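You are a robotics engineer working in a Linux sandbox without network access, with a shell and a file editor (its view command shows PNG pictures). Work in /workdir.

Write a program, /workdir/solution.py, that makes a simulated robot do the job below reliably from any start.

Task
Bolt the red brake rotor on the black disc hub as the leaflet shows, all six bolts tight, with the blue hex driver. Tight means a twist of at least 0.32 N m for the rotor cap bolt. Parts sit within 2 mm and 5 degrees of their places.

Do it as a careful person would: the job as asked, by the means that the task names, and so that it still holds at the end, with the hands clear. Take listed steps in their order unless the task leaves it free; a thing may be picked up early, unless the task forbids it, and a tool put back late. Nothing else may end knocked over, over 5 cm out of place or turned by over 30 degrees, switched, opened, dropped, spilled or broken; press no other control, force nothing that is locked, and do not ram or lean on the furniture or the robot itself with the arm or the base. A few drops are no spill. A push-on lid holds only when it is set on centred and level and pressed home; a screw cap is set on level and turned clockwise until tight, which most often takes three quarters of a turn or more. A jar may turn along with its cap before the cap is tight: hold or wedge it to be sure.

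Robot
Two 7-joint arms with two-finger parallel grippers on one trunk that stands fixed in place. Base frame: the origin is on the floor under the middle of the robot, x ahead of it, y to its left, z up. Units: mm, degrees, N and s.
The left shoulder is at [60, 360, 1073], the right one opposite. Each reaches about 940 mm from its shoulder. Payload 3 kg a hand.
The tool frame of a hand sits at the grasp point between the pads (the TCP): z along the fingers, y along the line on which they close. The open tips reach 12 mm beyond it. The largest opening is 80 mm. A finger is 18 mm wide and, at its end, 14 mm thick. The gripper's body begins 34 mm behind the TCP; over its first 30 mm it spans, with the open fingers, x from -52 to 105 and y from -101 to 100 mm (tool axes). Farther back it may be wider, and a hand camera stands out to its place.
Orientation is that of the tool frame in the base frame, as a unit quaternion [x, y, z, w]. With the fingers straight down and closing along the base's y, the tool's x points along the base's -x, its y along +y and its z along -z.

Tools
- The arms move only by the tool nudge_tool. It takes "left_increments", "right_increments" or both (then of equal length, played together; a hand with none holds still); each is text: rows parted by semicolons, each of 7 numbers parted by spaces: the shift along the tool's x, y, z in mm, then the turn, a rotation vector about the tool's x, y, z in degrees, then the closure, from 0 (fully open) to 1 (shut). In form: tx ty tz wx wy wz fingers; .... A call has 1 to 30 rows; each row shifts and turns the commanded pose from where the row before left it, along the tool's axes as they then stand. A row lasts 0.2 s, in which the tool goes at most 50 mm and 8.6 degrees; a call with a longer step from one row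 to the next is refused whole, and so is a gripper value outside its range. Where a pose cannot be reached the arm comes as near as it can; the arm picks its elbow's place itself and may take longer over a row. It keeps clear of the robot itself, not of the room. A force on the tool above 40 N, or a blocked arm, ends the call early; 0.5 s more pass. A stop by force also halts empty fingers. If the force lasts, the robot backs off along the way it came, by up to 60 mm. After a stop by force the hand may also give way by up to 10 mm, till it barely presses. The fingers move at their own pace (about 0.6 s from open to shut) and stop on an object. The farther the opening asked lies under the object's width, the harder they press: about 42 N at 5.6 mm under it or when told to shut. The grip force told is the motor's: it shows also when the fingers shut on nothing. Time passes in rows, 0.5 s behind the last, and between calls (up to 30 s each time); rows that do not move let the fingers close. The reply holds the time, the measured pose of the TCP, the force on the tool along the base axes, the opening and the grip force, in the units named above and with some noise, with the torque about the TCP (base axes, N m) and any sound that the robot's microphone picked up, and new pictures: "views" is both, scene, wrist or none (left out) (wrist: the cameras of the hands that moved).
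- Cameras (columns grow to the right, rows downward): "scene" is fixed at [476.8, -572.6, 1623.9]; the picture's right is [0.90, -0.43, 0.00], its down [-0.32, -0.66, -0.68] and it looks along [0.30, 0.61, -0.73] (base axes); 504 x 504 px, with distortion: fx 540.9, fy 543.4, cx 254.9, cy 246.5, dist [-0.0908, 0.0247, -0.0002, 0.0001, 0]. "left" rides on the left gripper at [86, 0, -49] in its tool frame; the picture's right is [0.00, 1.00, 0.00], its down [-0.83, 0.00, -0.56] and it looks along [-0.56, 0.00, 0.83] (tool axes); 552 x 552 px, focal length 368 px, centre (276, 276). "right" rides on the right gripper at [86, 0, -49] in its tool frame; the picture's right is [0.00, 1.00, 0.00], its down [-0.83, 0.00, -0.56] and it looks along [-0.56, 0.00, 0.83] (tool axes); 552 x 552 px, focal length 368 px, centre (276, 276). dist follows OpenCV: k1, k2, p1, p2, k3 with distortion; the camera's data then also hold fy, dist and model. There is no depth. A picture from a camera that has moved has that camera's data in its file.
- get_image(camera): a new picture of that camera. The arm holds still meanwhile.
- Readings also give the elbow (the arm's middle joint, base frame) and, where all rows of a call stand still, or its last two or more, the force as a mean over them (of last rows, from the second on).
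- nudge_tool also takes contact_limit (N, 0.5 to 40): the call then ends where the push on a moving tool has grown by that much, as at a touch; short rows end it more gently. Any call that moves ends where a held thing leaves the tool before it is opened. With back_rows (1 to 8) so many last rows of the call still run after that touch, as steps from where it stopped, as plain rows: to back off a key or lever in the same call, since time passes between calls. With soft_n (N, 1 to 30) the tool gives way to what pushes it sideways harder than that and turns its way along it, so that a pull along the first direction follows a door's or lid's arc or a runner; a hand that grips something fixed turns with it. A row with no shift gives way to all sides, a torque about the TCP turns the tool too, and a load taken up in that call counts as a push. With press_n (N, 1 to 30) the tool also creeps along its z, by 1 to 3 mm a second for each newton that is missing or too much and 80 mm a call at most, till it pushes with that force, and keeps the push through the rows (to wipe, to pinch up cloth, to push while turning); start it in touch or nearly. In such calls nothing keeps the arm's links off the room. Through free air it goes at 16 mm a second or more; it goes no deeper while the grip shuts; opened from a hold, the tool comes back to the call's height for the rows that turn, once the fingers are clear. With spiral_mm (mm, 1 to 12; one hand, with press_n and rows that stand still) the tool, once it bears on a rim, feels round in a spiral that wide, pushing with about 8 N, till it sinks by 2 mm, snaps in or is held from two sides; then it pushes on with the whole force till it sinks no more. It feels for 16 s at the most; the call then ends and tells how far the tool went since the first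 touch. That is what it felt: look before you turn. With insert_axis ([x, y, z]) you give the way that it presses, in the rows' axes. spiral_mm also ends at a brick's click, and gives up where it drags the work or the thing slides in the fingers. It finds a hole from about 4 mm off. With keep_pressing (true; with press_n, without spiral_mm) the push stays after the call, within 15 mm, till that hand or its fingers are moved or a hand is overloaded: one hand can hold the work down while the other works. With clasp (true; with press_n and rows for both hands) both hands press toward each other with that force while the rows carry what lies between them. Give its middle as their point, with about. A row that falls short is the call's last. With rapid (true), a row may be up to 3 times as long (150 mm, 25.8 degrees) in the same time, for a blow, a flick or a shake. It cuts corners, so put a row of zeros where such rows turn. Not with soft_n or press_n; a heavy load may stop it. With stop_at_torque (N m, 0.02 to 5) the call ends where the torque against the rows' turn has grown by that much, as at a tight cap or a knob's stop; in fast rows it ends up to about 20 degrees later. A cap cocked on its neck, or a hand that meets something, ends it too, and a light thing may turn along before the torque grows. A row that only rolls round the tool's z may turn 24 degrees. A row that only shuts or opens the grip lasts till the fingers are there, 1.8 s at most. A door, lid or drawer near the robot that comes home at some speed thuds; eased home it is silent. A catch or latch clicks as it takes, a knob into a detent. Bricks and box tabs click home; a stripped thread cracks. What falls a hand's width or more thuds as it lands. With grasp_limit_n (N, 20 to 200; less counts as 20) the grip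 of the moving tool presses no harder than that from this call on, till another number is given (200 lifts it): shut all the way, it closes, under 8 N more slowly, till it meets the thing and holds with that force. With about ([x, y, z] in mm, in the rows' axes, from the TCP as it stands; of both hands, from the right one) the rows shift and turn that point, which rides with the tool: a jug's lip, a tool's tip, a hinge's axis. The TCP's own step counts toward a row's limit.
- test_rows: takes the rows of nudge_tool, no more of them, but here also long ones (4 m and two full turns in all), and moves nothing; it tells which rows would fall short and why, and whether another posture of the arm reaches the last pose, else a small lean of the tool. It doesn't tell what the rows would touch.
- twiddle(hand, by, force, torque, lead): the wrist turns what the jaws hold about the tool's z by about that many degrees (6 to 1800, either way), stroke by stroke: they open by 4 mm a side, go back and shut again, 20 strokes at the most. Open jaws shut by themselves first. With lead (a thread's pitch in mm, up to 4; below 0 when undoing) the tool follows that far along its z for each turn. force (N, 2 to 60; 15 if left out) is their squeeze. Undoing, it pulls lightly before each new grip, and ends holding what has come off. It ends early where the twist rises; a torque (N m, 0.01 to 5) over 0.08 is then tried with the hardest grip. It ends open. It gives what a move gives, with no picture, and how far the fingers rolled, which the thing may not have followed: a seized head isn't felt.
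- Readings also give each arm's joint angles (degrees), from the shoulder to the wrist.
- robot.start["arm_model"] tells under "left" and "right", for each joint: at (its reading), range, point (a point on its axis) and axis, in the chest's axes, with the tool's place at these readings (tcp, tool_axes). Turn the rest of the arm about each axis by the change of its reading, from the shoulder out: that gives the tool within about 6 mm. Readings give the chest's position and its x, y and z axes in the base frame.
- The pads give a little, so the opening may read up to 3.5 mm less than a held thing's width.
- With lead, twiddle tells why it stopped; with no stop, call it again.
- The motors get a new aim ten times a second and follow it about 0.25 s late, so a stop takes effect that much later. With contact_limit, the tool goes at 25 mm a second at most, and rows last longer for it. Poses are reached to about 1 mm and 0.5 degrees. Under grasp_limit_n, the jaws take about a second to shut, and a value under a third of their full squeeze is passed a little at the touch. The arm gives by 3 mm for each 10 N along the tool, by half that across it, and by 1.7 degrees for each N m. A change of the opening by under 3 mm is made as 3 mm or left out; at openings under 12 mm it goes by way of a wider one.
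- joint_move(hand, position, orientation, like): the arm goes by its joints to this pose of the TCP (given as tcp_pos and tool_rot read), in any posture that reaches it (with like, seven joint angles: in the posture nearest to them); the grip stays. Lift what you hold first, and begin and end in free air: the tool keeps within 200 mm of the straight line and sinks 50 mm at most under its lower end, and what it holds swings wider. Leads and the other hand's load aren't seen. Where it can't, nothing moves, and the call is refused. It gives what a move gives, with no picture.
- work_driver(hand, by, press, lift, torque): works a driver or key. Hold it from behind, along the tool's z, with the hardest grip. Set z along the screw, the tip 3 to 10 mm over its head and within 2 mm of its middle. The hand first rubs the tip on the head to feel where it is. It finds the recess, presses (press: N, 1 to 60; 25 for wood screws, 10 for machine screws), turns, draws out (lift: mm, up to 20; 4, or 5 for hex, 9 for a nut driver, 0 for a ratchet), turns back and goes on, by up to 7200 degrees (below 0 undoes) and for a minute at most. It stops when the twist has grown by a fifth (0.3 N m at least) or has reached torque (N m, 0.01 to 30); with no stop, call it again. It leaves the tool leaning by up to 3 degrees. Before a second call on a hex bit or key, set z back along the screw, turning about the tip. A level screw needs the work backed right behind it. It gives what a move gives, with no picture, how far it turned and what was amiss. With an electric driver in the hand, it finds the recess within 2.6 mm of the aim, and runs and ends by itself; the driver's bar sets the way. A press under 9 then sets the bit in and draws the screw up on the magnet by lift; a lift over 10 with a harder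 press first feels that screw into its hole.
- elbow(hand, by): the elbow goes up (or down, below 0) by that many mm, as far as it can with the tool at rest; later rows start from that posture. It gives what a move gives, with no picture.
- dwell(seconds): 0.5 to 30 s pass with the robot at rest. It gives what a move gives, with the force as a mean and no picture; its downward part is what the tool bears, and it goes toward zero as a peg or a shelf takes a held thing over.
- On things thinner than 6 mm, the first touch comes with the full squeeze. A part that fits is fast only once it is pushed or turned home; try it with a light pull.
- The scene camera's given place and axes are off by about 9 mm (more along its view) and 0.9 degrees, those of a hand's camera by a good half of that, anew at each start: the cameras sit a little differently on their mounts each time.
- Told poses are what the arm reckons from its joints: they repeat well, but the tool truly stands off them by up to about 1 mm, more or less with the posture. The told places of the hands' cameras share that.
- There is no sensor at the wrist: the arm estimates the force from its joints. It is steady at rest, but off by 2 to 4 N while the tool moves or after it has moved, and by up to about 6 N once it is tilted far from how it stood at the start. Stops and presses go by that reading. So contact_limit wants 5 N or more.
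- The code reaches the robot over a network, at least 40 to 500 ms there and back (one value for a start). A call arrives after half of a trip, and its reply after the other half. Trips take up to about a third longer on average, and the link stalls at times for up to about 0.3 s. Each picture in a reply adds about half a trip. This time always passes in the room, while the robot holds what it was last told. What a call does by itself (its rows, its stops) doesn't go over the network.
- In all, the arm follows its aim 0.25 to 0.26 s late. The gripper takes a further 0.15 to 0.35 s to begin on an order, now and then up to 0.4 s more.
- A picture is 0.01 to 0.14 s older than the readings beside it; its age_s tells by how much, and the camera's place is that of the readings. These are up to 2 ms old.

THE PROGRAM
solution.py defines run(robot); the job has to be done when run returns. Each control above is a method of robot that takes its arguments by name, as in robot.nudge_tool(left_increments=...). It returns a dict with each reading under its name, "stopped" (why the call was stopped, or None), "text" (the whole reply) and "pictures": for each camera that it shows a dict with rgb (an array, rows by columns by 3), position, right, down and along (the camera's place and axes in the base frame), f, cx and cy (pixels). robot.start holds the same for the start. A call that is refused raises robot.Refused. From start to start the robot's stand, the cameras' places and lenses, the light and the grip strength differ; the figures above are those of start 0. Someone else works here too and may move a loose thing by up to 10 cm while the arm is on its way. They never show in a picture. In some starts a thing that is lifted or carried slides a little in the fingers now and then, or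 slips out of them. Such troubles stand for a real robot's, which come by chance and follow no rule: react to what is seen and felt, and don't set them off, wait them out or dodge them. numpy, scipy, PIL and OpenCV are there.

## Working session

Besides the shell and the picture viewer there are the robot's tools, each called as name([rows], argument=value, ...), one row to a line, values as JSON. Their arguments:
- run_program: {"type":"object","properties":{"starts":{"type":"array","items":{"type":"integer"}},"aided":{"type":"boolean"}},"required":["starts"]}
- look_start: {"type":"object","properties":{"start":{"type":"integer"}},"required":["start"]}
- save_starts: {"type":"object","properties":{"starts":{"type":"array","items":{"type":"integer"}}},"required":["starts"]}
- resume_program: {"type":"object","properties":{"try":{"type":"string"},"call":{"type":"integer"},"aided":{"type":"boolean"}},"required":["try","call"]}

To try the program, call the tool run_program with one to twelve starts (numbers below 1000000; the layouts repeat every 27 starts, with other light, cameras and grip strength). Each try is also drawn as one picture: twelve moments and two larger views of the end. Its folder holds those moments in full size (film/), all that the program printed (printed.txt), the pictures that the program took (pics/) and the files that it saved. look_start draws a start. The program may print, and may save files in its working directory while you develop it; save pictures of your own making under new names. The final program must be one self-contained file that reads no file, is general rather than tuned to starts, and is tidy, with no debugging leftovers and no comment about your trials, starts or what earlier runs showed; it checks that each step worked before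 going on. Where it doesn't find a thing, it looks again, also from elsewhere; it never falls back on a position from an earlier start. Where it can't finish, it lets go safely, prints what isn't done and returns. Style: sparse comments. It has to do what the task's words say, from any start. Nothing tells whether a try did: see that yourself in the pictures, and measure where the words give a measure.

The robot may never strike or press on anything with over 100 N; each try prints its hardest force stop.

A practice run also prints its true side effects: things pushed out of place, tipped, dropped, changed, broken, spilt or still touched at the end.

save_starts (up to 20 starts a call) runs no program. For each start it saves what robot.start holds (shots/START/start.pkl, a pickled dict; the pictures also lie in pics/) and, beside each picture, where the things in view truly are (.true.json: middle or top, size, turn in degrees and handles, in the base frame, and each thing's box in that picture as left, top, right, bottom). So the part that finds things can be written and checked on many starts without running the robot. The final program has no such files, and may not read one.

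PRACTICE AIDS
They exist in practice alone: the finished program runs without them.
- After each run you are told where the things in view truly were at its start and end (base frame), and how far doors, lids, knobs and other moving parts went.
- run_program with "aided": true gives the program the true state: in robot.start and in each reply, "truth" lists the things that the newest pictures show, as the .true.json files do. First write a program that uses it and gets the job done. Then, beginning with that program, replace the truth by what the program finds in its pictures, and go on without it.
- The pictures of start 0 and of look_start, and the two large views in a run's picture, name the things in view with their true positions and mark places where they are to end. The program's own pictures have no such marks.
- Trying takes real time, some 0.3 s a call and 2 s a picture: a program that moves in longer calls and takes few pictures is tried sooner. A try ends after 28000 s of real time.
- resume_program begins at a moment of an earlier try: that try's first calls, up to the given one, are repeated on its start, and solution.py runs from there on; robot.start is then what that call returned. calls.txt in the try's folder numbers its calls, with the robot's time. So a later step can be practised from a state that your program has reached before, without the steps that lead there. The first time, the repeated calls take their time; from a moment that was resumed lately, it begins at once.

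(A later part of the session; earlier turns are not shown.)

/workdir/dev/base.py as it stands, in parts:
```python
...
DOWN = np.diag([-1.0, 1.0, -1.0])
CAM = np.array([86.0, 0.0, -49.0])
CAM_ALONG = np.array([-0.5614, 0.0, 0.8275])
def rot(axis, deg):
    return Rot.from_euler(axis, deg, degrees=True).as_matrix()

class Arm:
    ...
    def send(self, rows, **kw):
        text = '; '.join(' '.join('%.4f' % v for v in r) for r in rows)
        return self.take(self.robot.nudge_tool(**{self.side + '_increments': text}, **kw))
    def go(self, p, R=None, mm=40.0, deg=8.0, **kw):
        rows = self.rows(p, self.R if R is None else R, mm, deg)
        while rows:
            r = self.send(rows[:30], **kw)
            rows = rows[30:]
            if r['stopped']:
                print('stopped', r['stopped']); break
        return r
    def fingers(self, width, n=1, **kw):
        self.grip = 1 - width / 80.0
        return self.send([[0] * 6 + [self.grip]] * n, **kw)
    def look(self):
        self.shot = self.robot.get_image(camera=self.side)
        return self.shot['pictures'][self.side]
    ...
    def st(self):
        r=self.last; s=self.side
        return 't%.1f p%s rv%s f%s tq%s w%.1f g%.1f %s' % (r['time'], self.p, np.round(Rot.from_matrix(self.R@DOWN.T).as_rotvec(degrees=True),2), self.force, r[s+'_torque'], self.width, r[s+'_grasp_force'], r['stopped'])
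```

View /workdir/v/a.png

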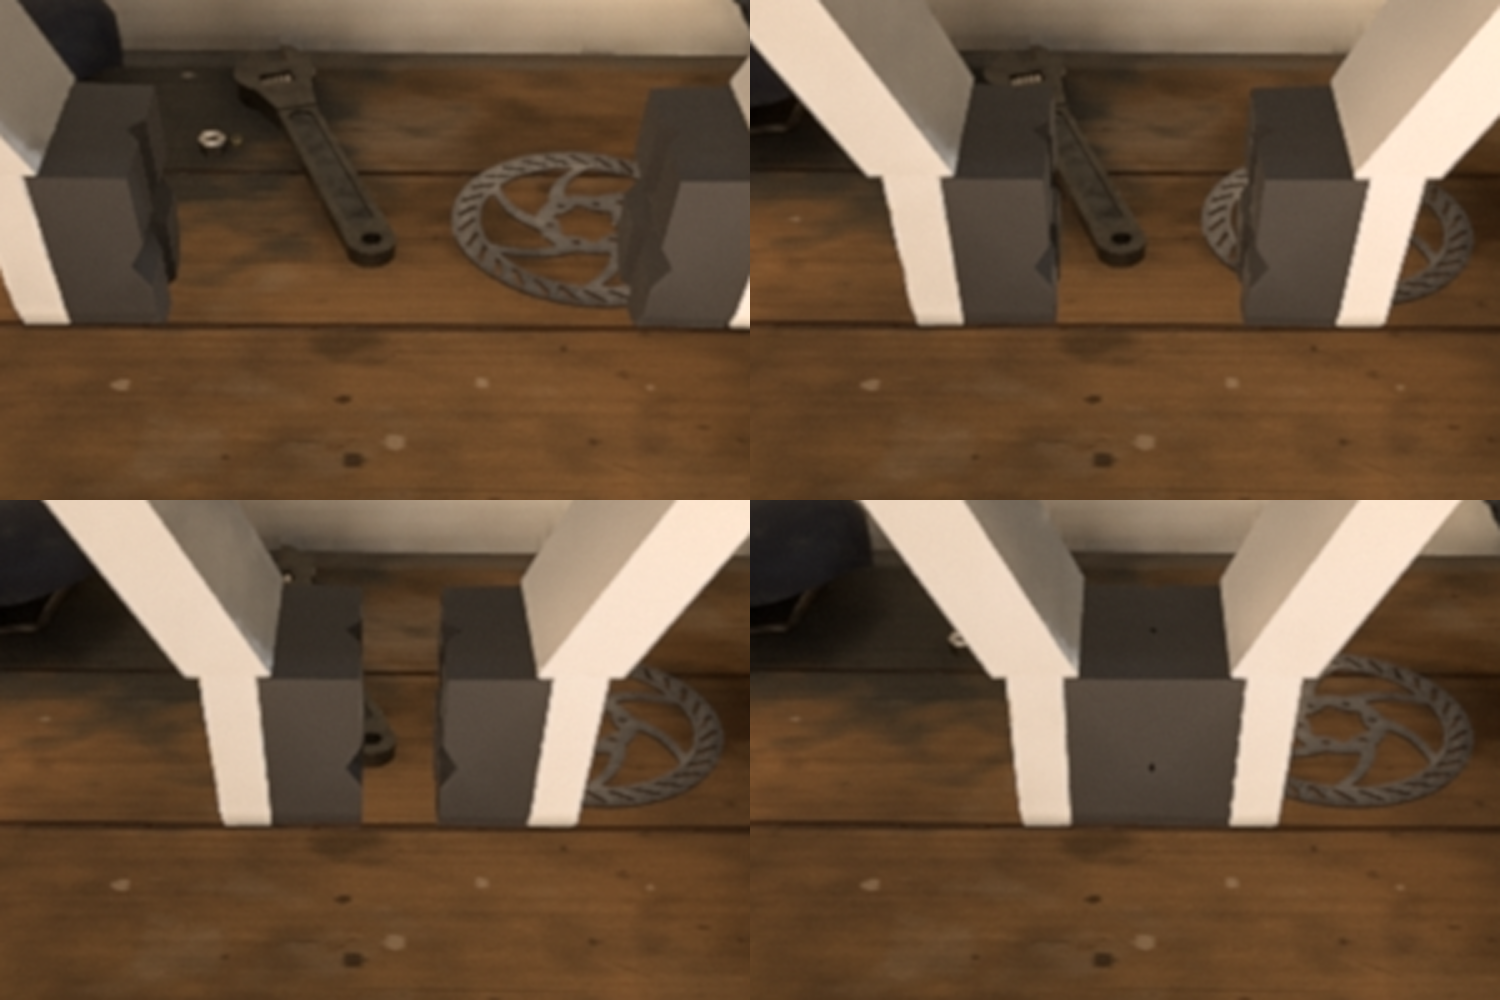

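View /workdir/v/b.png

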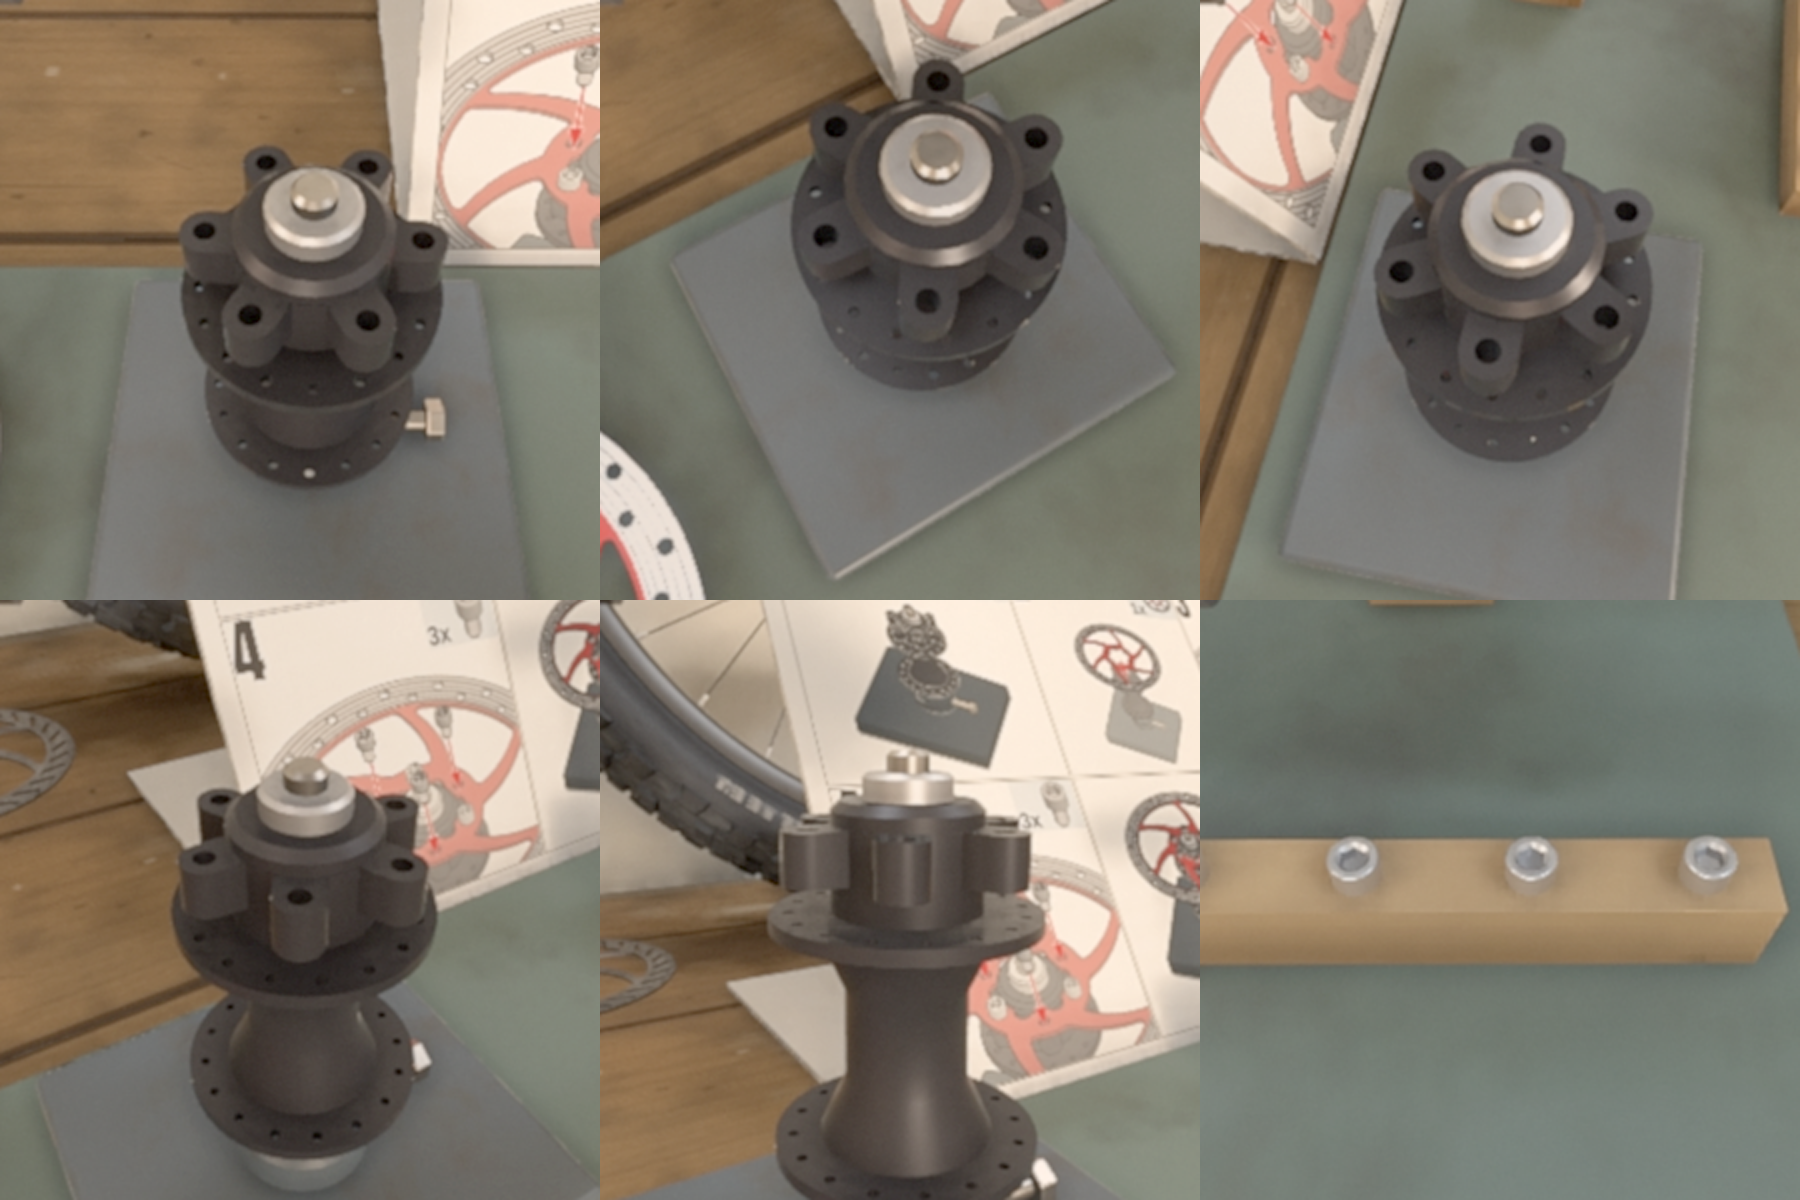

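```bash
cd /workdir; python3 - <<'EOF'
import pickle,cv2,numpy as np
L=pickle.load(open('/workdir/runs/005_start1/log.pkl','rb'))
def im(i): return cv2.rotate(L[i][2]['rgb'][:,:,::-1],cv2.ROTATE_180)
cv2.imwrite('/workdir/v/a.png',np.hstack([im(i) for i in (17,18,19)]))
cv2.imwrite('/workdir/v/b.png',cv2.resize(im(1)[80:480,76:476],None,fx=3,fy=3,interpolation=cv2.INTER_CUBIC))
EOF
```

```text
(no output)
```

View /workdir/v/a.png

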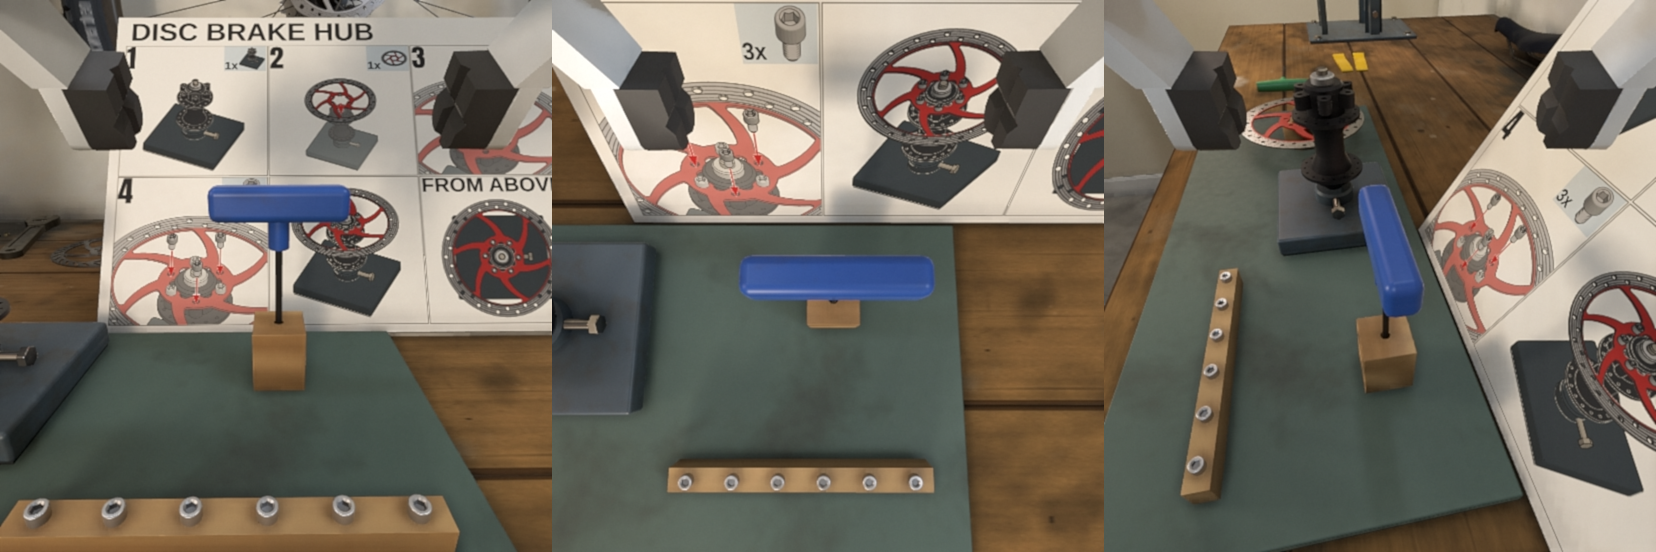

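View /workdir/v/b.png

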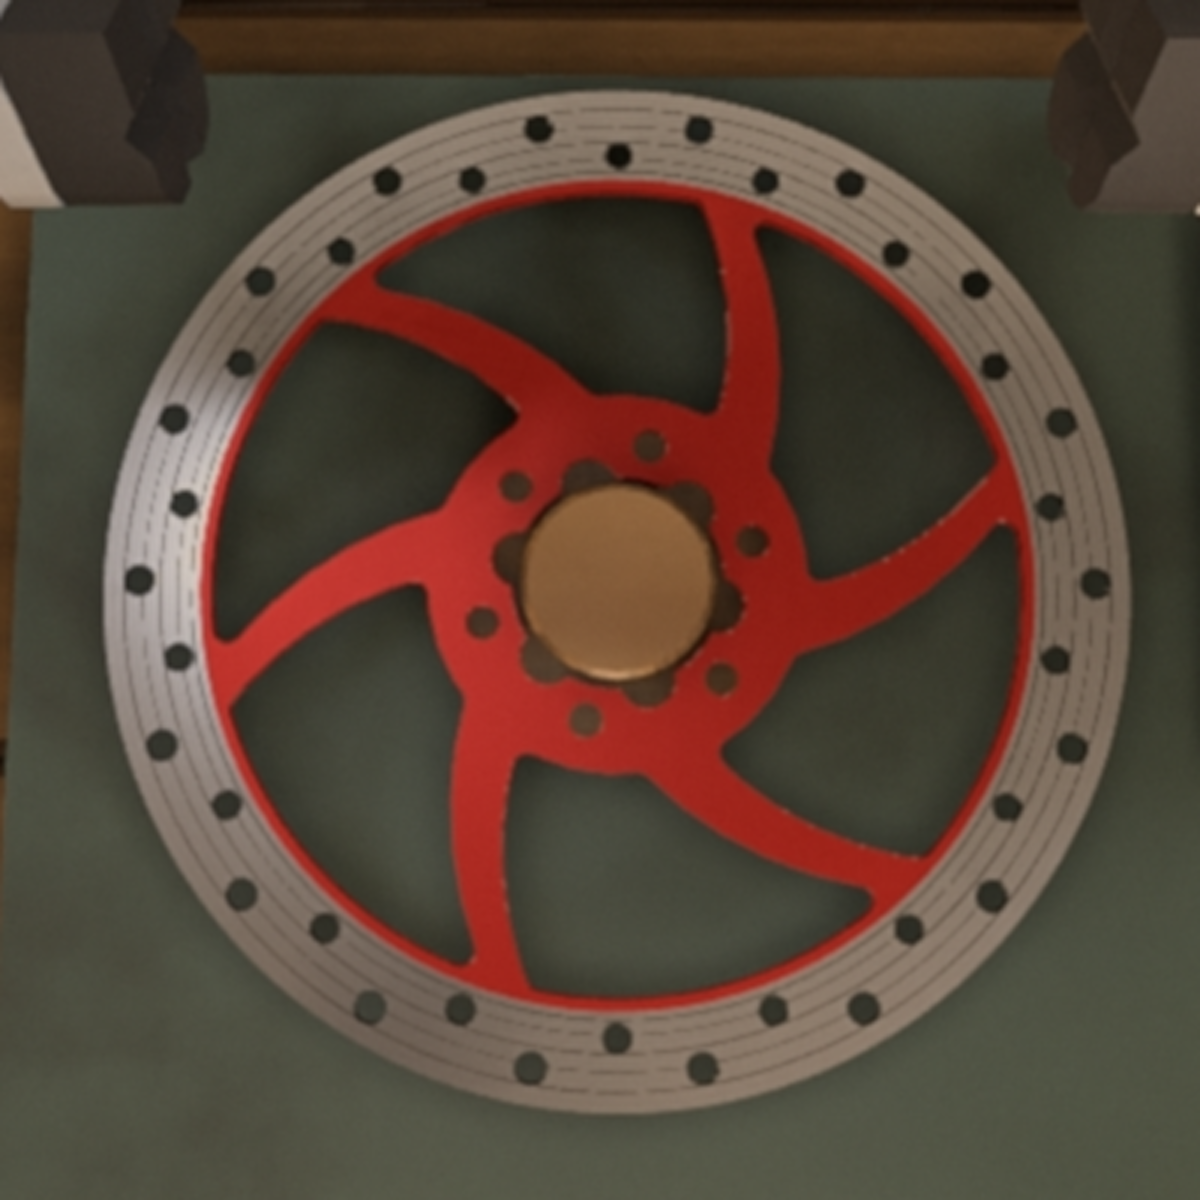

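```bash
cd /workdir; cat > dev/m1.py <<'EOF'
import pickle,cv2,numpy as np
from scipy.spatial.transform import Rotation as Rot
from scipy.optimize import least_squares
from scipy.ndimage import map_coordinates
L=pickle.load(open('/workdir/runs/005_start1/log.pkl','rb'))
def cam(pic,d):
    R=np.array([pic['right'],pic['down'],pic['along']]).T
    u,_,vt=np.linalg.svd(R); R=u@vt
    return R@Rot.from_rotvec(np.radians(d[3:6])).as_matrix(), pic['position']+R@d[:3]
def proj(pic,d,P):
    R,p=cam(pic,d); q=(P-p)@R
    return q[...,:2]/q[...,2:]*pic['f']+[pic['cx']-.5,pic['cy']-.5]
def holes(x):
    a=np.radians(x[3]+np.arange(36)*10); r=np.where(np.arange(36)%2==0,x[4],x[5])
    return np.c_[x[0]+r*np.cos(a),x[1]+r*np.sin(a),np.full(36,x[2])]
if __name__=='__main__':
    obs=[]
    for i in range(6):
        pic=L[i][2]; g=pic['rgb'].astype(np.float32).mean(2)
        lg=np.log(g+10)
        dog=cv2.GaussianBlur(lg,(0,0),5)-cv2.GaussianBlur(lg,(0,0),2)
        uv=proj(pic,np.zeros(6),holes([660,190,839,-70,74.5,68.7]))
        ui=uv.round().astype(int)
        best=max(((dog[np.clip(ui[:,1]+b,0,551),np.clip(ui[:,0]+a,0,551)].sum(),a,b) for a in range(-20,21) for b in range(-20,21)))
        print(best)
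        o=[]
        for k,p in enumerate(ui+best[1:]):
            w=dog[p[1]-4:p[1]+5,p[0]-4:p[0]+5]; y,x=np.unravel_index(w.argmax(),w.shape); y+=p[1]-4;x+=p[0]-4
            dx=.5*(dog[y,x-1]-dog[y,x+1])/(dog[y,x-1]-2*dog[y,x]+dog[y,x+1]);dy=.5*(dog[y-1,x]-dog[y+1,x])/(dog[y-1,x]-2*dog[y,x]+dog[y+1,x])
            o.append([x+dx,y+dy])
        obs.append(np.array(o))
    def res(x): return np.concatenate([(proj(L[i][2],x[:6],holes(x[6:]))-obs[i]).ravel() for i in range(6)])
    s=least_squares(res,np.r_[np.zeros(6),660,190,839,-70,74.5,68.7],loss='soft_l1',f_scale=.3)
    print(s.x.round(3)); r=res(s.x).reshape(6,36,2); print(np.median(r,1).round(2), r.std(1).round(2))
    np.save('dev/cal1.npy',s.x)
    x=s.x; pic=L[1][2]
    g=np.arange(-85,85,.125); X,Y=np.meshgrid(g,-g); c,sn=np.cos(np.radians(x[9])),np.sin(np.radians(x[9]))
    acc=0
    for k in range(6):
        c,sn=np.cos(np.radians(x[9]+60*k)),np.sin(np.radians(x[9]+60*k))
        P=np.dstack([x[6]+c*X-sn*Y,x[7]+sn*X+c*Y,np.full(X.shape,x[8])])
        uv=proj(pic,x[:6],P).astype(np.float32)
        acc=acc+cv2.remap(pic['rgb'].astype(np.float32),uv[...,0],uv[...,1],cv2.INTER_CUBIC)/6
    np.save('dev/rect.npy',acc); cv2.imwrite('v/a.png',acc[:,:,::-1]*1.4)
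EOF
python3 dev/m1.py
```

```text
(np.float32(10.860899), -4, 0)
(np.float32(13.3452835), -6, 0)
(np.float32(12.66637), -6, 1)
(np.float32(10.509532), -5, 1)
(np.float32(11.135103), -3, 0)
(np.float32(8.092295), -4, 0)
[ 2.74500e+00 -2.88700e+00 -2.72500e+00 -4.63000e-01 -3.80000e-02
 -1.93000e-01  6.59231e+02  1.89770e+02  8.38252e+02 -7.00890e+01
  7.43730e+01  6.91040e+01]
[[-0.11  0.19]
 [ 0.08  0.01]
 [ 0.18 -0.39]
 [ 0.    0.15]
 [ 0.13 -0.02]
 [-0.38 -0.01]] [[0.11 0.14]
 [0.2  1.81]
 [0.09 0.11]
 [0.12 0.16]
 [0.1  0.15]
 [3.2  4.37]][ WARN:0@1.306] global loadsave.cpp:1063 imwrite_ Unsupported depth image for selected encoder is fallbacked to CV_8U.
```

```bash
cd /workdir; cat > dev/m2.py <<'EOF'
import numpy as np,cv2
from scipy.ndimage import map_coordinates
a=np.load('dev/rect.npy')
red=a[...,0]-a[...,1]
def at(r,t): # polar
    x=r*np.cos(np.radians(t)); y=r*np.sin(np.radians(t))
    return map_coordinates(red,[(85-y)*8,(x+85)*8],order=1)
hi=np.median(at(np.full(360,27.5),np.arange(360))); lo=np.median(at(np.full(360,50.),np.arange(360))); th=(hi+lo)/2
print(hi,lo)
cs,_=cv2.findContours((red>th).astype(np.uint8),cv2.RETR_LIST,cv2.CHAIN_APPROX_NONE)
for c in cs:
    p=c[:,0].astype(float); xy=np.c_[p[:,0]/8-85,85-p[:,1]/8]; m=xy.mean(0); r=np.hypot(*xy.T)
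    print(len(c),'r %.2f ang %.2f'%(np.hypot(*m),np.degrees(np.arctan2(m[1],m[0]))),'rmin %.2f rmax %.2f'%(r.min(),r.max()),'rad %.2f'%np.hypot(*(xy-m).T).mean())
t=np.arange(-30,60,.02)
for r in [30.5,31,32,34,36,39,42,45,48,51,54,57,60,62,63,63.5]:
    v=at(np.full(len(t),r),t)>th
    e=np.nonzero(np.diff(v.astype(int)))[0]
    print(r,[(round(t[i],2),'up' if v[i+1] else 'dn') for i in e])
r=np.arange(10,85,.02)
for tt in (-3,10,20,27,40,50):
    v=at(r,np.full(len(r),tt))>th
    print(tt,[round(r[i],2) for i in np.nonzero(np.diff(v.astype(int)))[0]])
g=a.mean(2); red=g
for tt in (5,15,25,35):
    v=at(r,np.full(len(r),tt)); d=np.gradient(v); k=(r>77); print(r[k][d[k].argmin()])
EOF
python3 dev/m2.py
```

```text
120.15628 -0.9473444
1088 r 47.68 ang -102.70 rmin 29.47 rmax 63.03 rad 21.56
110 r 21.90 ang -63.00 rmin 19.45 rmax 24.38 rad 2.44
110 r 21.91 ang -123.00 rmin 19.45 rmax 24.38 rad 2.43
1054 r 46.74 ang -41.21 rmin 29.47 rmax 63.02 rad 21.46
110 r 21.91 ang -3.04 rmin 19.41 rmax 24.41 rad 2.43
110 r 21.91 ang 176.96 rmin 19.41 rmax 24.41 rad 2.43
1126 r 46.70 ang -163.01 rmin 29.46 rmax 63.01 rad 21.45
914 r 0.00 ang 0.00 rmin 16.44 rmax 20.06 rad 17.93
110 r 21.91 ang 57.00 rmin 19.45 rmax 24.38 rad 2.43
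110 r 21.90 ang 117.00 rmin 19.45 rmax 24.38 rad 2.44
1126 r 46.70 ang 16.99 rmin 29.46 rmax 63.01 rad 21.45
1054 r 46.74 ang 138.79 rmin 29.47 rmax 63.02 rad 21.46
1088 r 47.68 ang 77.30 rmin 29.47 rmax 63.03 rad 21.56
2948 r 0.00 ang 0.00 rmin 64.95 rmax 65.15 rad 65.05
30.5 [(np.float64(-18.62), 'dn'), (np.float64(18.8), 'up'), (np.float64(41.38), 'dn')]
31 [(np.float64(-19.2), 'dn'), (np.float64(19.64), 'up'), (np.float64(40.8), 'dn')]
32 [(np.float64(-19.44), 'dn'), (np.float64(21.08), 'up'), (np.float64(40.56), 'dn')]
34 [(np.float64(-18.68), 'dn'), (np.float64(23.68), 'up'), (np.float64(41.32), 'dn')]
36 [(np.float64(-17.76), 'dn'), (np.float64(25.92), 'up'), (np.float64(42.24), 'dn')]
39 [(np.float64(-16.06), 'dn'), (np.float64(29.48), 'up'), (np.float64(43.94), 'dn')]
42 [(np.float64(-27.46), 'up'), (np.float64(-14.54), 'dn'), (np.float64(32.54), 'up'), (np.float64(45.46), 'dn')]
45 [(np.float64(-24.28), 'up'), (np.float64(-12.72), 'dn'), (np.float64(35.72), 'up'), (np.float64(47.28), 'dn')]
48 [(np.float64(-21.56), 'up'), (np.float64(-11.06), 'dn'), (np.float64(38.44), 'up'), (np.float64(48.94), 'dn')]
51 [(np.float64(-18.66), 'up'), (np.float64(-9.22), 'dn'), (np.float64(41.34), 'up'), (np.float64(50.78), 'dn')]
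54 [(np.float64(-16.1), 'up'), (np.float64(-7.5), 'dn'), (np.float64(43.9), 'up'), (np.float64(52.52), 'dn')]
57 [(np.float64(-13.42), 'up'), (np.float64(-5.62), 'dn'), (np.float64(46.58), 'up'), (np.float64(54.36), 'dn')]
60 [(np.float64(-11.22), 'up'), (np.float64(-3.86), 'dn'), (np.float64(48.78), 'up'), (np.float64(56.14), 'dn')]
62 [(np.float64(-11.42), 'up'), (np.float64(-2.46), 'dn'), (np.float64(48.58), 'up'), (np.float64(57.54), 'dn')]
63 []
63.5 []
-3 [np.float64(16.44), np.float64(19.52), np.float64(24.3), np.float64(29.58), np.float64(61.24), np.float64(65.1)]
10 [np.float64(16.54), np.float64(29.6), np.float64(62.86), np.float64(65.08)]
20 [np.float64(19.34), np.float64(31.2), np.float64(62.86), np.float64(65.12)]
27 [np.float64(19.94), np.float64(36.86), np.float64(62.86), np.float64(65.08)]
40 [np.float64(17.64), np.float64(49.56), np.float64(62.9), np.float64(65.1)]
50 [np.float64(16.44), np.float64(29.62), np.float64(49.66), np.float64(65.08)]
79.83999999999851
79.9399999999985
79.83999999999851
79.83999999999851
```

View /workdir/v/a.png

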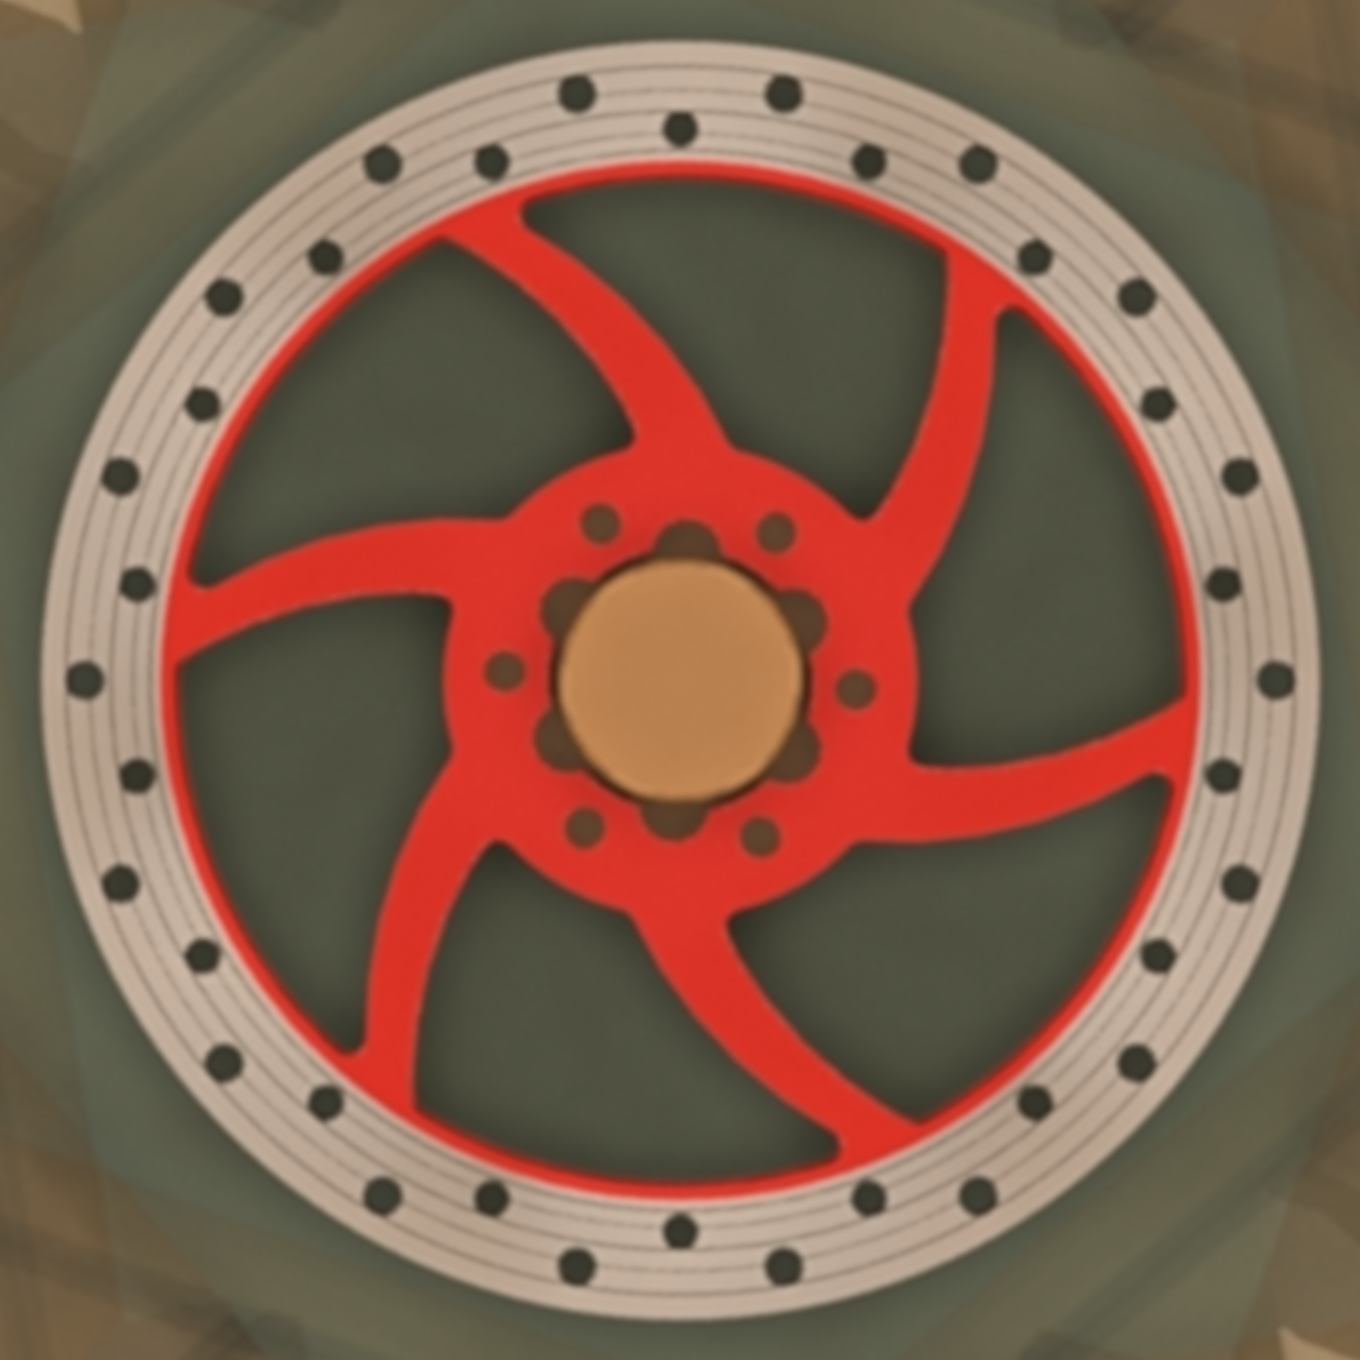

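```bash
cd /workdir; cat > dev/m3.py <<'EOF'
import sys; sys.path.insert(0,'dev')
from m1 import *
d=np.load('dev/cal1.npy')[:6]
def hh(x):
    a=np.radians(x[3]+np.arange(6)*60)
    return np.c_[x[0]+x[4]*np.cos(a),x[1]+x[4]*np.sin(a),np.full(6,x[2])]
obs=[]
for i in (10,11,12):
    pic=L[i][2]; g=pic['rgb'].astype(np.float32).mean(2); lg=np.log(g+10)
    dog=cv2.GaussianBlur(lg,(0,0),4.5)-cv2.GaussianBlur(lg,(0,0),3)
    best=max((map_coordinates(dog,proj(pic,d,hh([684.3+a,20+b,z,-93,22])).T[::-1],order=1).sum(),a,b,z) for a in (-1,0,1) for b in (-1,0,1) for z in range(920,936))
    print(best)
    ui=proj(pic,d,hh([684.3+best[1],20+best[2],best[3],-93,22])).round().astype(int)
    o=[]
    for p in ui:
        w=dog[p[1]-4:p[1]+5,p[0]-4:p[0]+5]; y,x=np.unravel_index(w.argmax(),w.shape); y+=p[1]-4;x+=p[0]-4
        dx=.5*(dog[y,x-1]-dog[y,x+1])/(dog[y,x-1]-2*dog[y,x]+dog[y,x+1]);dy=.5*(dog[y-1,x]-dog[y+1,x])/(dog[y-1,x]-2*dog[y,x]+dog[y+1,x])
        o.append([x+dx,y+dy])
    obs.append(np.array(o))
def res(x): return np.concatenate([(proj(L[10+i][2],d,hh(x))-obs[i]).ravel() for i in range(3)])
s=least_squares(res,[685,20,928,-93,22],loss='soft_l1',f_scale=.3); print(s.x, res(s.x).reshape(3,12).round(1))
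x=s.x
t=np.linspace(0,2*np.pi,60)
def circ(r,z,c=(0,0)): return np.c_[x[0]+c[0]+r*np.cos(t),x[1]+c[1]+r*np.sin(t),np.full(60,x[2]+z)]
out=[]
for i in (11,14):
    pic=L[i][2]; S=5
    im=cv2.resize((255*(pic['rgb'][:,:,::-1]/255.)**.6).astype(np.uint8),None,fx=S,fy=S,interpolation=cv2.INTER_CUBIC)
    cs=[circ(16.3,0),circ(16.3,3),circ(14,5),circ(9.5,5),circ(9.5,10),circ(4.5,15),circ(29.5,-18),circ(29.5,-21)]+[circ(2.2,0,h[:2]-x[:2]) for h in hh(x)]+[circ(4.75,0,h[:2]-x[:2]) for h in hh(x)]
    for c in cs:
        for p in proj(pic,d,c): cv2.circle(im,tuple(((p+.5)*S).astype(int)),1,(0,255,0),-1)
    out.append(cv2.rotate(im,cv2.ROTATE_180)[186*S:366*S,186*S:376*S])
cv2.imwrite('v/a.png',np.hstack(out))
EOF
python3 dev/m3.py
```

```text
(np.float32(2.1195042), 0, 0, 930)
(np.float32(1.835789), 0, 0, 931)
(np.float32(2.0607781), 0, 0, 930)
[684.5663677   19.88389719 929.66352552 -93.19351264  22.14006496] [[-0.3 -0.4 -0.8  0.  -0.2 -0.  -0.3 -0.1 -0.1  0.2 -0.5  0.3]
 [ 0.9  0.1  0.7 -0.5  0.9 -0.1  0.5 -0.5  0.9 -1.2  1.7 -0.1]
 [-0.   0.4  0.   0.4 -0.5  0.6 -1.4  0.   0.6 -0.2 -0.1  0.2]]
```

View /workdir/v/a.png

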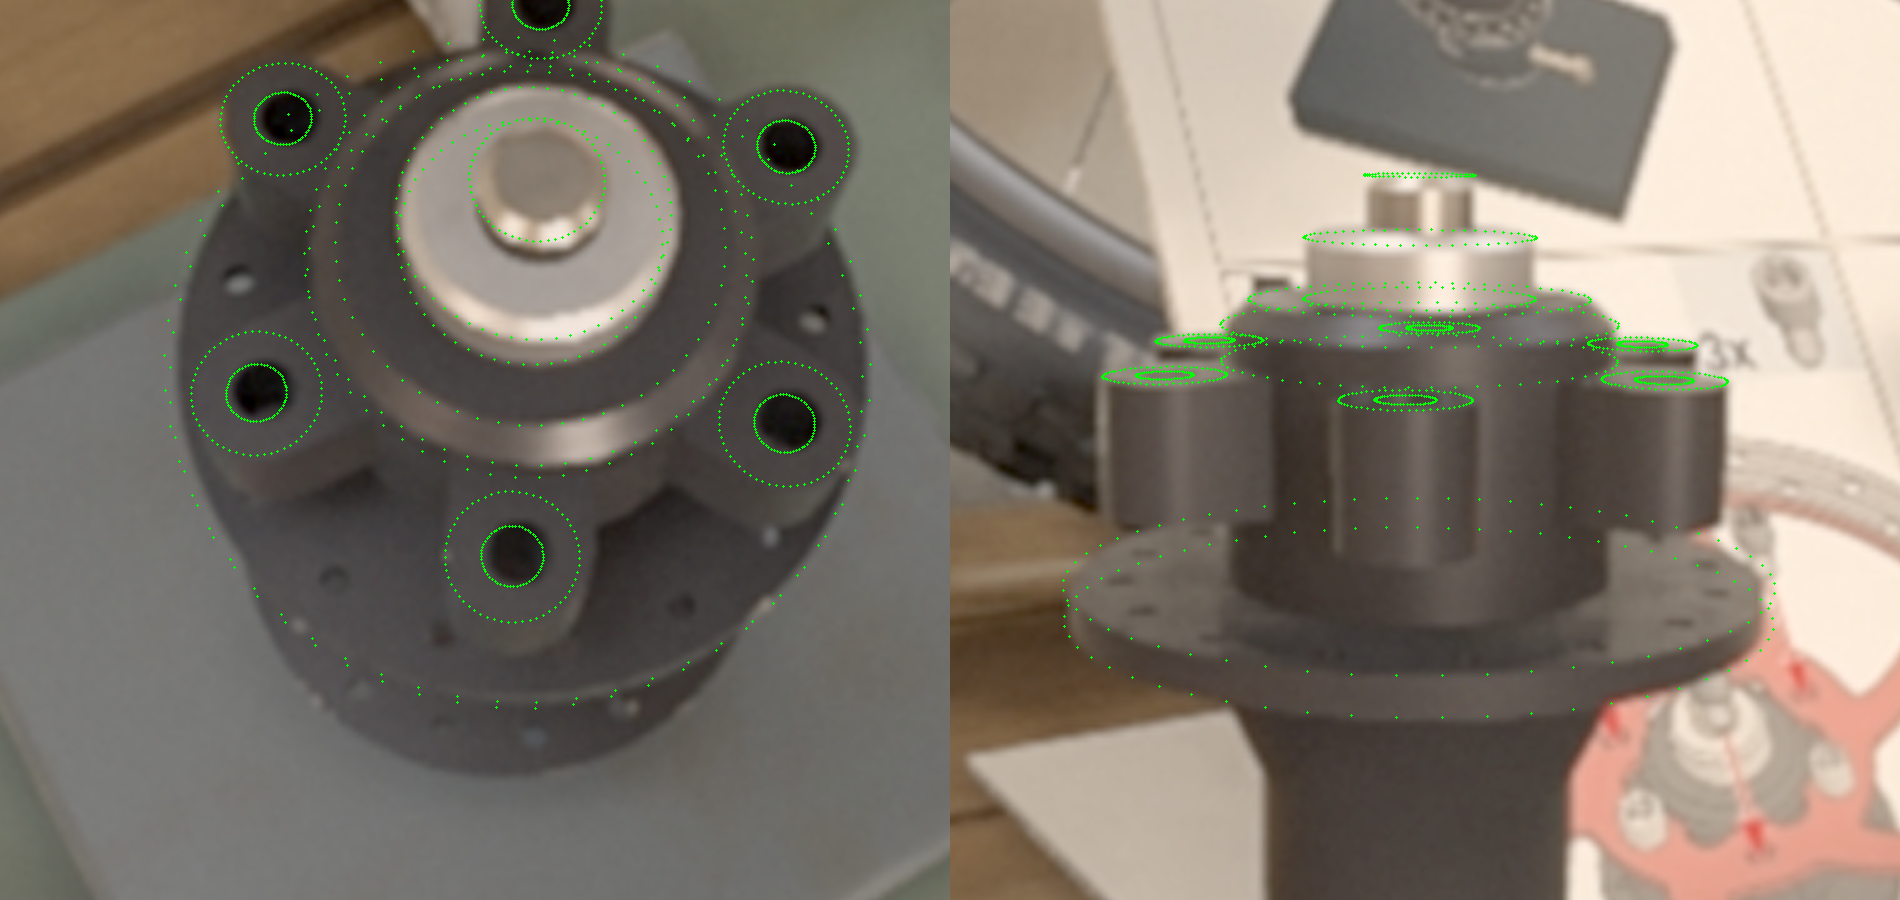

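```bash
cd /workdir; cat > dev/log.py <<'EOF'
LOG=[]
def snap(A, tag):
    pic = A.look(); LOG.append((tag, A.side, pic, {k:v for k,v in A.last.items() if k!='pictures'}))
    print(tag, A.st())
    pickle.dump(LOG,open('log.pkl','wb'))
    for t in A.shot.get('truth',[]):
        if t['name'] in ('red brake rotor','black disc hub','blue hex driver') or (t['name']=='rotor cap bolt' and t['centre'][2]!=825): print('    ',t['name'],t['centre'],t['yaw'],t['tilt'],t['foot_top_z'])
def view(A, target, dist, R, tag):
    A.go(np.asarray(target) - R @ (CAM + CAM_ALONG * dist), R)
    snap(A, tag)
def yaw(a): return rot('z',a)@DOWN
def fine(A,p,R,n=2):
    for i in range(n): A.go(p,R)
def extra(A):
    print('      |', ' | '.join(l for l in A.last['text'].split('\n') if not l.startswith(('time','left_','right_','chest'))))
EOF
cat > dev/e3.py <<'EOF'
def run(robot):
    L, R = Arm(robot, 'left'), Arm(robot, 'right')
    R.go([480,-330,1100], DOWN)
    ro=np.array([659.3,189.8,838.]); hub=np.array([684.6,19.9,929.7])
    L.grip=1
    L.go(ro+[0,0,120], yaw(21.5)); print(L.st())
    L.go(ro+[0,0,30], yaw(21.5)); print(L.st())
    L.go(ro+[0,0,30], yaw(21.5)); print(L.st())
    L.send([[0,0,0,0,0,0,1]]*3); print(L.st())
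    L.go(ro+[0,0,10], yaw(21.5), mm=1, contact_limit=5); print('touch peg',L.st()); extra(L)
    L.send([[0,0,0,0,0,0,1]]*3); print(L.st())
    L.go(ro+[0,0,40], yaw(21.5)); 
    L.fingers(65,3)
    fine(L,ro+[0,0,20], yaw(21.5)); snap(L,'above')
    L.go(ro+[0,0,4], yaw(21.5), mm=2, contact_limit=6); snap(L,'down')
    L.fingers(0,3); snap(L,'shut')
    L.go(ro+[0,0,30], yaw(21.5), mm=5); snap(L,'lift')
    L.go(ro+[0,0,140], yaw(21.5), mm=15)
    L.go(hub+[0,0,45], yaw(1.5), mm=15); 
    fine(L,hub+[0,0,25], yaw(1.5)); snap(L,'over')
    L.go(hub+[0,0,-2], yaw(1.5), mm=1, contact_limit=6); snap(L,'set'); extra(L)
    L.fingers(65,3); snap(L,'open')
    L.go(L.p+[0,0,30], mm=5); 
    view(L,hub,150,rot('z',-30)@rot('y',15)@DOWN,'check')
EOF
cat dev/base.py dev/log.py dev/e3.py > solution.py
```

```text
(no output)
```

run_program(starts=[1], aided=true)

```text
start 1: the program ran to its end; ended at 40 s after 30 calls; force stops 1, the hardest at 40 N; side effects: none; picture: runs/006_start1/film.png
truly, at the start (base frame, mm): red brake rotor middle [660.0, 190.0, 838.0], turned -70.0 degrees; rotor cap bolt middle [590.0, -80.0, 825.0], turned -90.0 degrees; rotor cap bolt middle [590.0, -136.0, 825.0], turned -90.0 degrees; rotor cap bolt middle [590.0, -164.0, 825.0], turned -90.0 degrees; rotor cap bolt middle [590.0, -192.0, 825.0], turned -90.0 degrees; rotor cap bolt middle [590.0, -220.0, 825.0], turned -90.0 degrees; blue hex driver middle [700.0, -170.0, 871.0], turned -90.0 degrees; rotor leaflet middle [860.0, -230.0, 933.0], turned -90.0 degrees; black disc hub middle [685.0, 20.0, 877.0], turned -90.0 degrees; rotor job board middle [640.0, 20.0, 824.0], turned -90.0 degrees; green star driver middle [630.0, 479.0, 806.0], turned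 -90.0 degrees
truly, at the end (base frame, mm): red brake rotor middle [660.0, 189.0, 838.0], turned -72.0 degrees; rotor cap bolt middle [590.0, -81.0, 825.0], turned -90.0 degrees; rotor cap bolt middle [590.0, -109.0, 825.0], turned -90.0 degrees; rotor cap bolt middle [590.0, -136.0, 825.0], turned -91.0 degrees; rotor cap bolt middle [590.0, -164.0, 825.0], turned -90.0 degrees; rotor cap bolt middle [590.0, -191.0, 825.0], turned -89.0 degrees; rotor cap bolt middle [590.0, -219.0, 825.0], turned -90.0 degrees; black disc hub middle [685.0, 21.0, 877.0], turned -90.0 degrees; blue hex driver middle [699.0, -169.0, 871.0], turned -90.0 degrees; rotor job board middle [641.0, 20.0, 824.0], turned -90.0 degrees; rotor leaflet middle [860.0, -230.0, 933.0], turned -90.0 degrees; slotted brake rotor middle [1025.0, 75.0, 801.0], turned -80.0 degrees
6.0]
     rotor cap bolt [589.0, -136.0, 827.0] -90.0 1 [821.0, 834.0]
     rotor cap bolt [589.0, -164.0, 827.0] -90.0 1 [820.0, 833.0]
     rotor cap bolt [589.0, -192.0, 826.0] -90.0 1 [820.0, 833.0]
     rotor cap bolt [590.0, -220.0, 826.0] -90.0 1 [819.0, 833.0]
     black disc hub [683.0, 19.0, 881.0] -90.0 1 [812.0, 950.0]
     blue hex driver [699.0, -171.0, 872.0] -90.0 2 [809.0, 935.0]
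stopped stopped in row 4 (left hand): the held thing left the tool; the commanded pose is now the measured one
stopped stopped in row 1 (left hand): the force on the tool passed its limit at 40 N (the readings are from after the stop); the commanded pose is now the measured one
over t30.8 p[684.7  19.6 957.4] rv[0.   0.11 1.6 ] f[-1.3 -0.8  3.7] tq[0.09, 0.13, -0.08] w0.0 g24.2 None
     red brake rotor [660.0, 189.0, 838.0] -72.0 0 [837.0, 839.0]
     black disc hub [685.0, 21.0, 877.0] -90.0 0 [809.0, 945.0]
     blue hex driver [699.0, -169.0, 871.0] -90.0 2 [808.0, 934.0]
stopped stopped in row 6 (left hand): the force on the tool changed by as much as was asked; the commanded pose now lies on the row's line, as far along as the tool got
set t33.0 p[684.7  19.6 957.4] rv[0.   0.23 1.6 ] f[ 0.4 -0.7 -2.2] tq[-0.03, 0.15, 0.0] w0.0 g23.9 stopped in row 6 (left hand): the force on the tool changed by as much as was asked; the commanded pose now lies on the row's line, as far along as the tool got
     red brake rotor [660.0, 189.0, 838.0] -72.0 0 [837.0, 839.0]
     black disc hub [685.0, 21.0, 877.0] -90.0 0 [809.0, 945.0]
     blue hex driver [699.0, -169.0, 871.0] -90.0 2 [808.0, 934.0]
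      | left joints allow a turn about the tool's z of: [260.0, -90.0] | stops so far: 1, the hardest at 40 N | stopped in row 6 (left hand): the force on the tool changed by as much as was asked; the commanded pose now lies on the row's line, as far along as the tool got
open t35.3 p[684.7  19.5 957.5] rv[0.   0.23 1.6 ] f[ 0.1 -0.6 -2.3] tq[-0.06, 0.13, 0.02] w65.3 g0.1 None
     red brake rotor [660.0, 189.0, 838.0] -72.0 0 [837.0, 839.0]
     black disc hub [685.0, 21.0, 877.0] -90.0 0 [809.0, 945.0]
     blue hex driver [699.0, -169.0, 871.0] -90.0 2 [808.0, 934.0]
check t39.4 p[ 703.3   10.5 1002. ] rv[  3.72  14.41 -29.87] f[ 0.4  1.1 -0.5] tq[-0.1, 0.0, -0.11] w65.3 g0.0 None
     red brake rotor [660.0, 189.0, 838.0] -72.0 0 [837.0, 839.0]
     black disc hub [685.0, 21.0, 877.0] -90.0 0 [809.0, 945.0]
     blue hex driver [699.0, -169.0, 871.0] -90.0 2 [808.0, 934.0]
```

```bash
cd /workdir; cat > dev/show.py <<'EOF'
import sys,pickle,cv2,numpy as np,glob
d=sorted(glob.glob('/workdir/runs/%s*'%sys.argv[1]))[-1]
L=pickle.load(open(d+'/log.pkl','rb'))
cols=int(sys.argv[2]); x0,y0,x1,y1=map(int,sys.argv[3].split(',')); sc=float(sys.argv[4])
idx=[int(a) for a in sys.argv[5:]] or range(len(L))
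ims=[]
for i in idx:
    im=cv2.rotate(L[i][2]['rgb'][:,:,::-1],cv2.ROTATE_180)[y0:y1,x0:x1]
    im=cv2.resize((255*(im/255.)**.75).astype(np.uint8),None,fx=sc,fy=sc,interpolation=cv2.INTER_CUBIC)
    cv2.putText(im,'%d %s'%(i,L[i][0]),(4,16),0,.55,(0,255,255),1); ims.append(im)
while len(ims)%cols: ims.append(np.zeros_like(ims[0]))
cv2.imwrite('/workdir/v/a.png',np.vstack([np.hstack(ims[i:i+cols]) for i in range(0,len(ims),cols)]))
EOF
cat runs/006*/printed.txt | head -8; python3 dev/show.py 006 3 0,0,552,400 0.9
```

```text
t3.2 p[658.9 189.8 957.7] rv[ 0.23  0.   21.43] f[-0.1 -0.5 -2. ] tq[0.15, 0.09, -0.19] w0.0 g24.2 None
t4.5 p[660.4 189.7 868.7] rv[ 0.    0.   21.56] f[-0.7 -1.  -0.7] tq[0.04, -0.11, -0.07] w0.0 g23.8 None
t5.5 p[659.  189.2 866.9] rv[ 0.    0.   21.56] f[-0.6 -0.5 -1. ] tq[0.15, -0.06, -0.13] w0.0 g24.4 None
t6.8 p[659.  189.2 866.9] rv[ 0.    0.   21.56] f[-0.8 -0.8 -0.9] tq[0.16, -0.09, -0.13] w0.0 g24.1 None
stopped stopped in row 17 (left hand): the force on the tool changed by as much as was asked; the commanded pose now lies on the row's line, as far along as the tool got
touch peg t10.9 p[659.2 189.6 854.1] rv[ 0.    0.   21.56] f[-0.3 -0.9 -0.6] tq[0.25, -0.19, -0.03] w0.0 g24.0 stopped in row 17 (left hand): the force on the tool changed by as much as was asked; the commanded pose now lies on the row's line, as far along as the tool got
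      | left joints allow a turn about the tool's z of: [280.0, -110.0] | stopped in row 17 (left hand): the force on the tool changed by as much as was asked; the commanded pose now lies on the row's line, as far along as the tool got
t12.2 p[659.2 189.6 854.1] rv[ 0.    0.   21.56] f[-0.5 -1.  -0.4] tq[0.27, -0.22, -0.04] w0.0 g24.1 None
```

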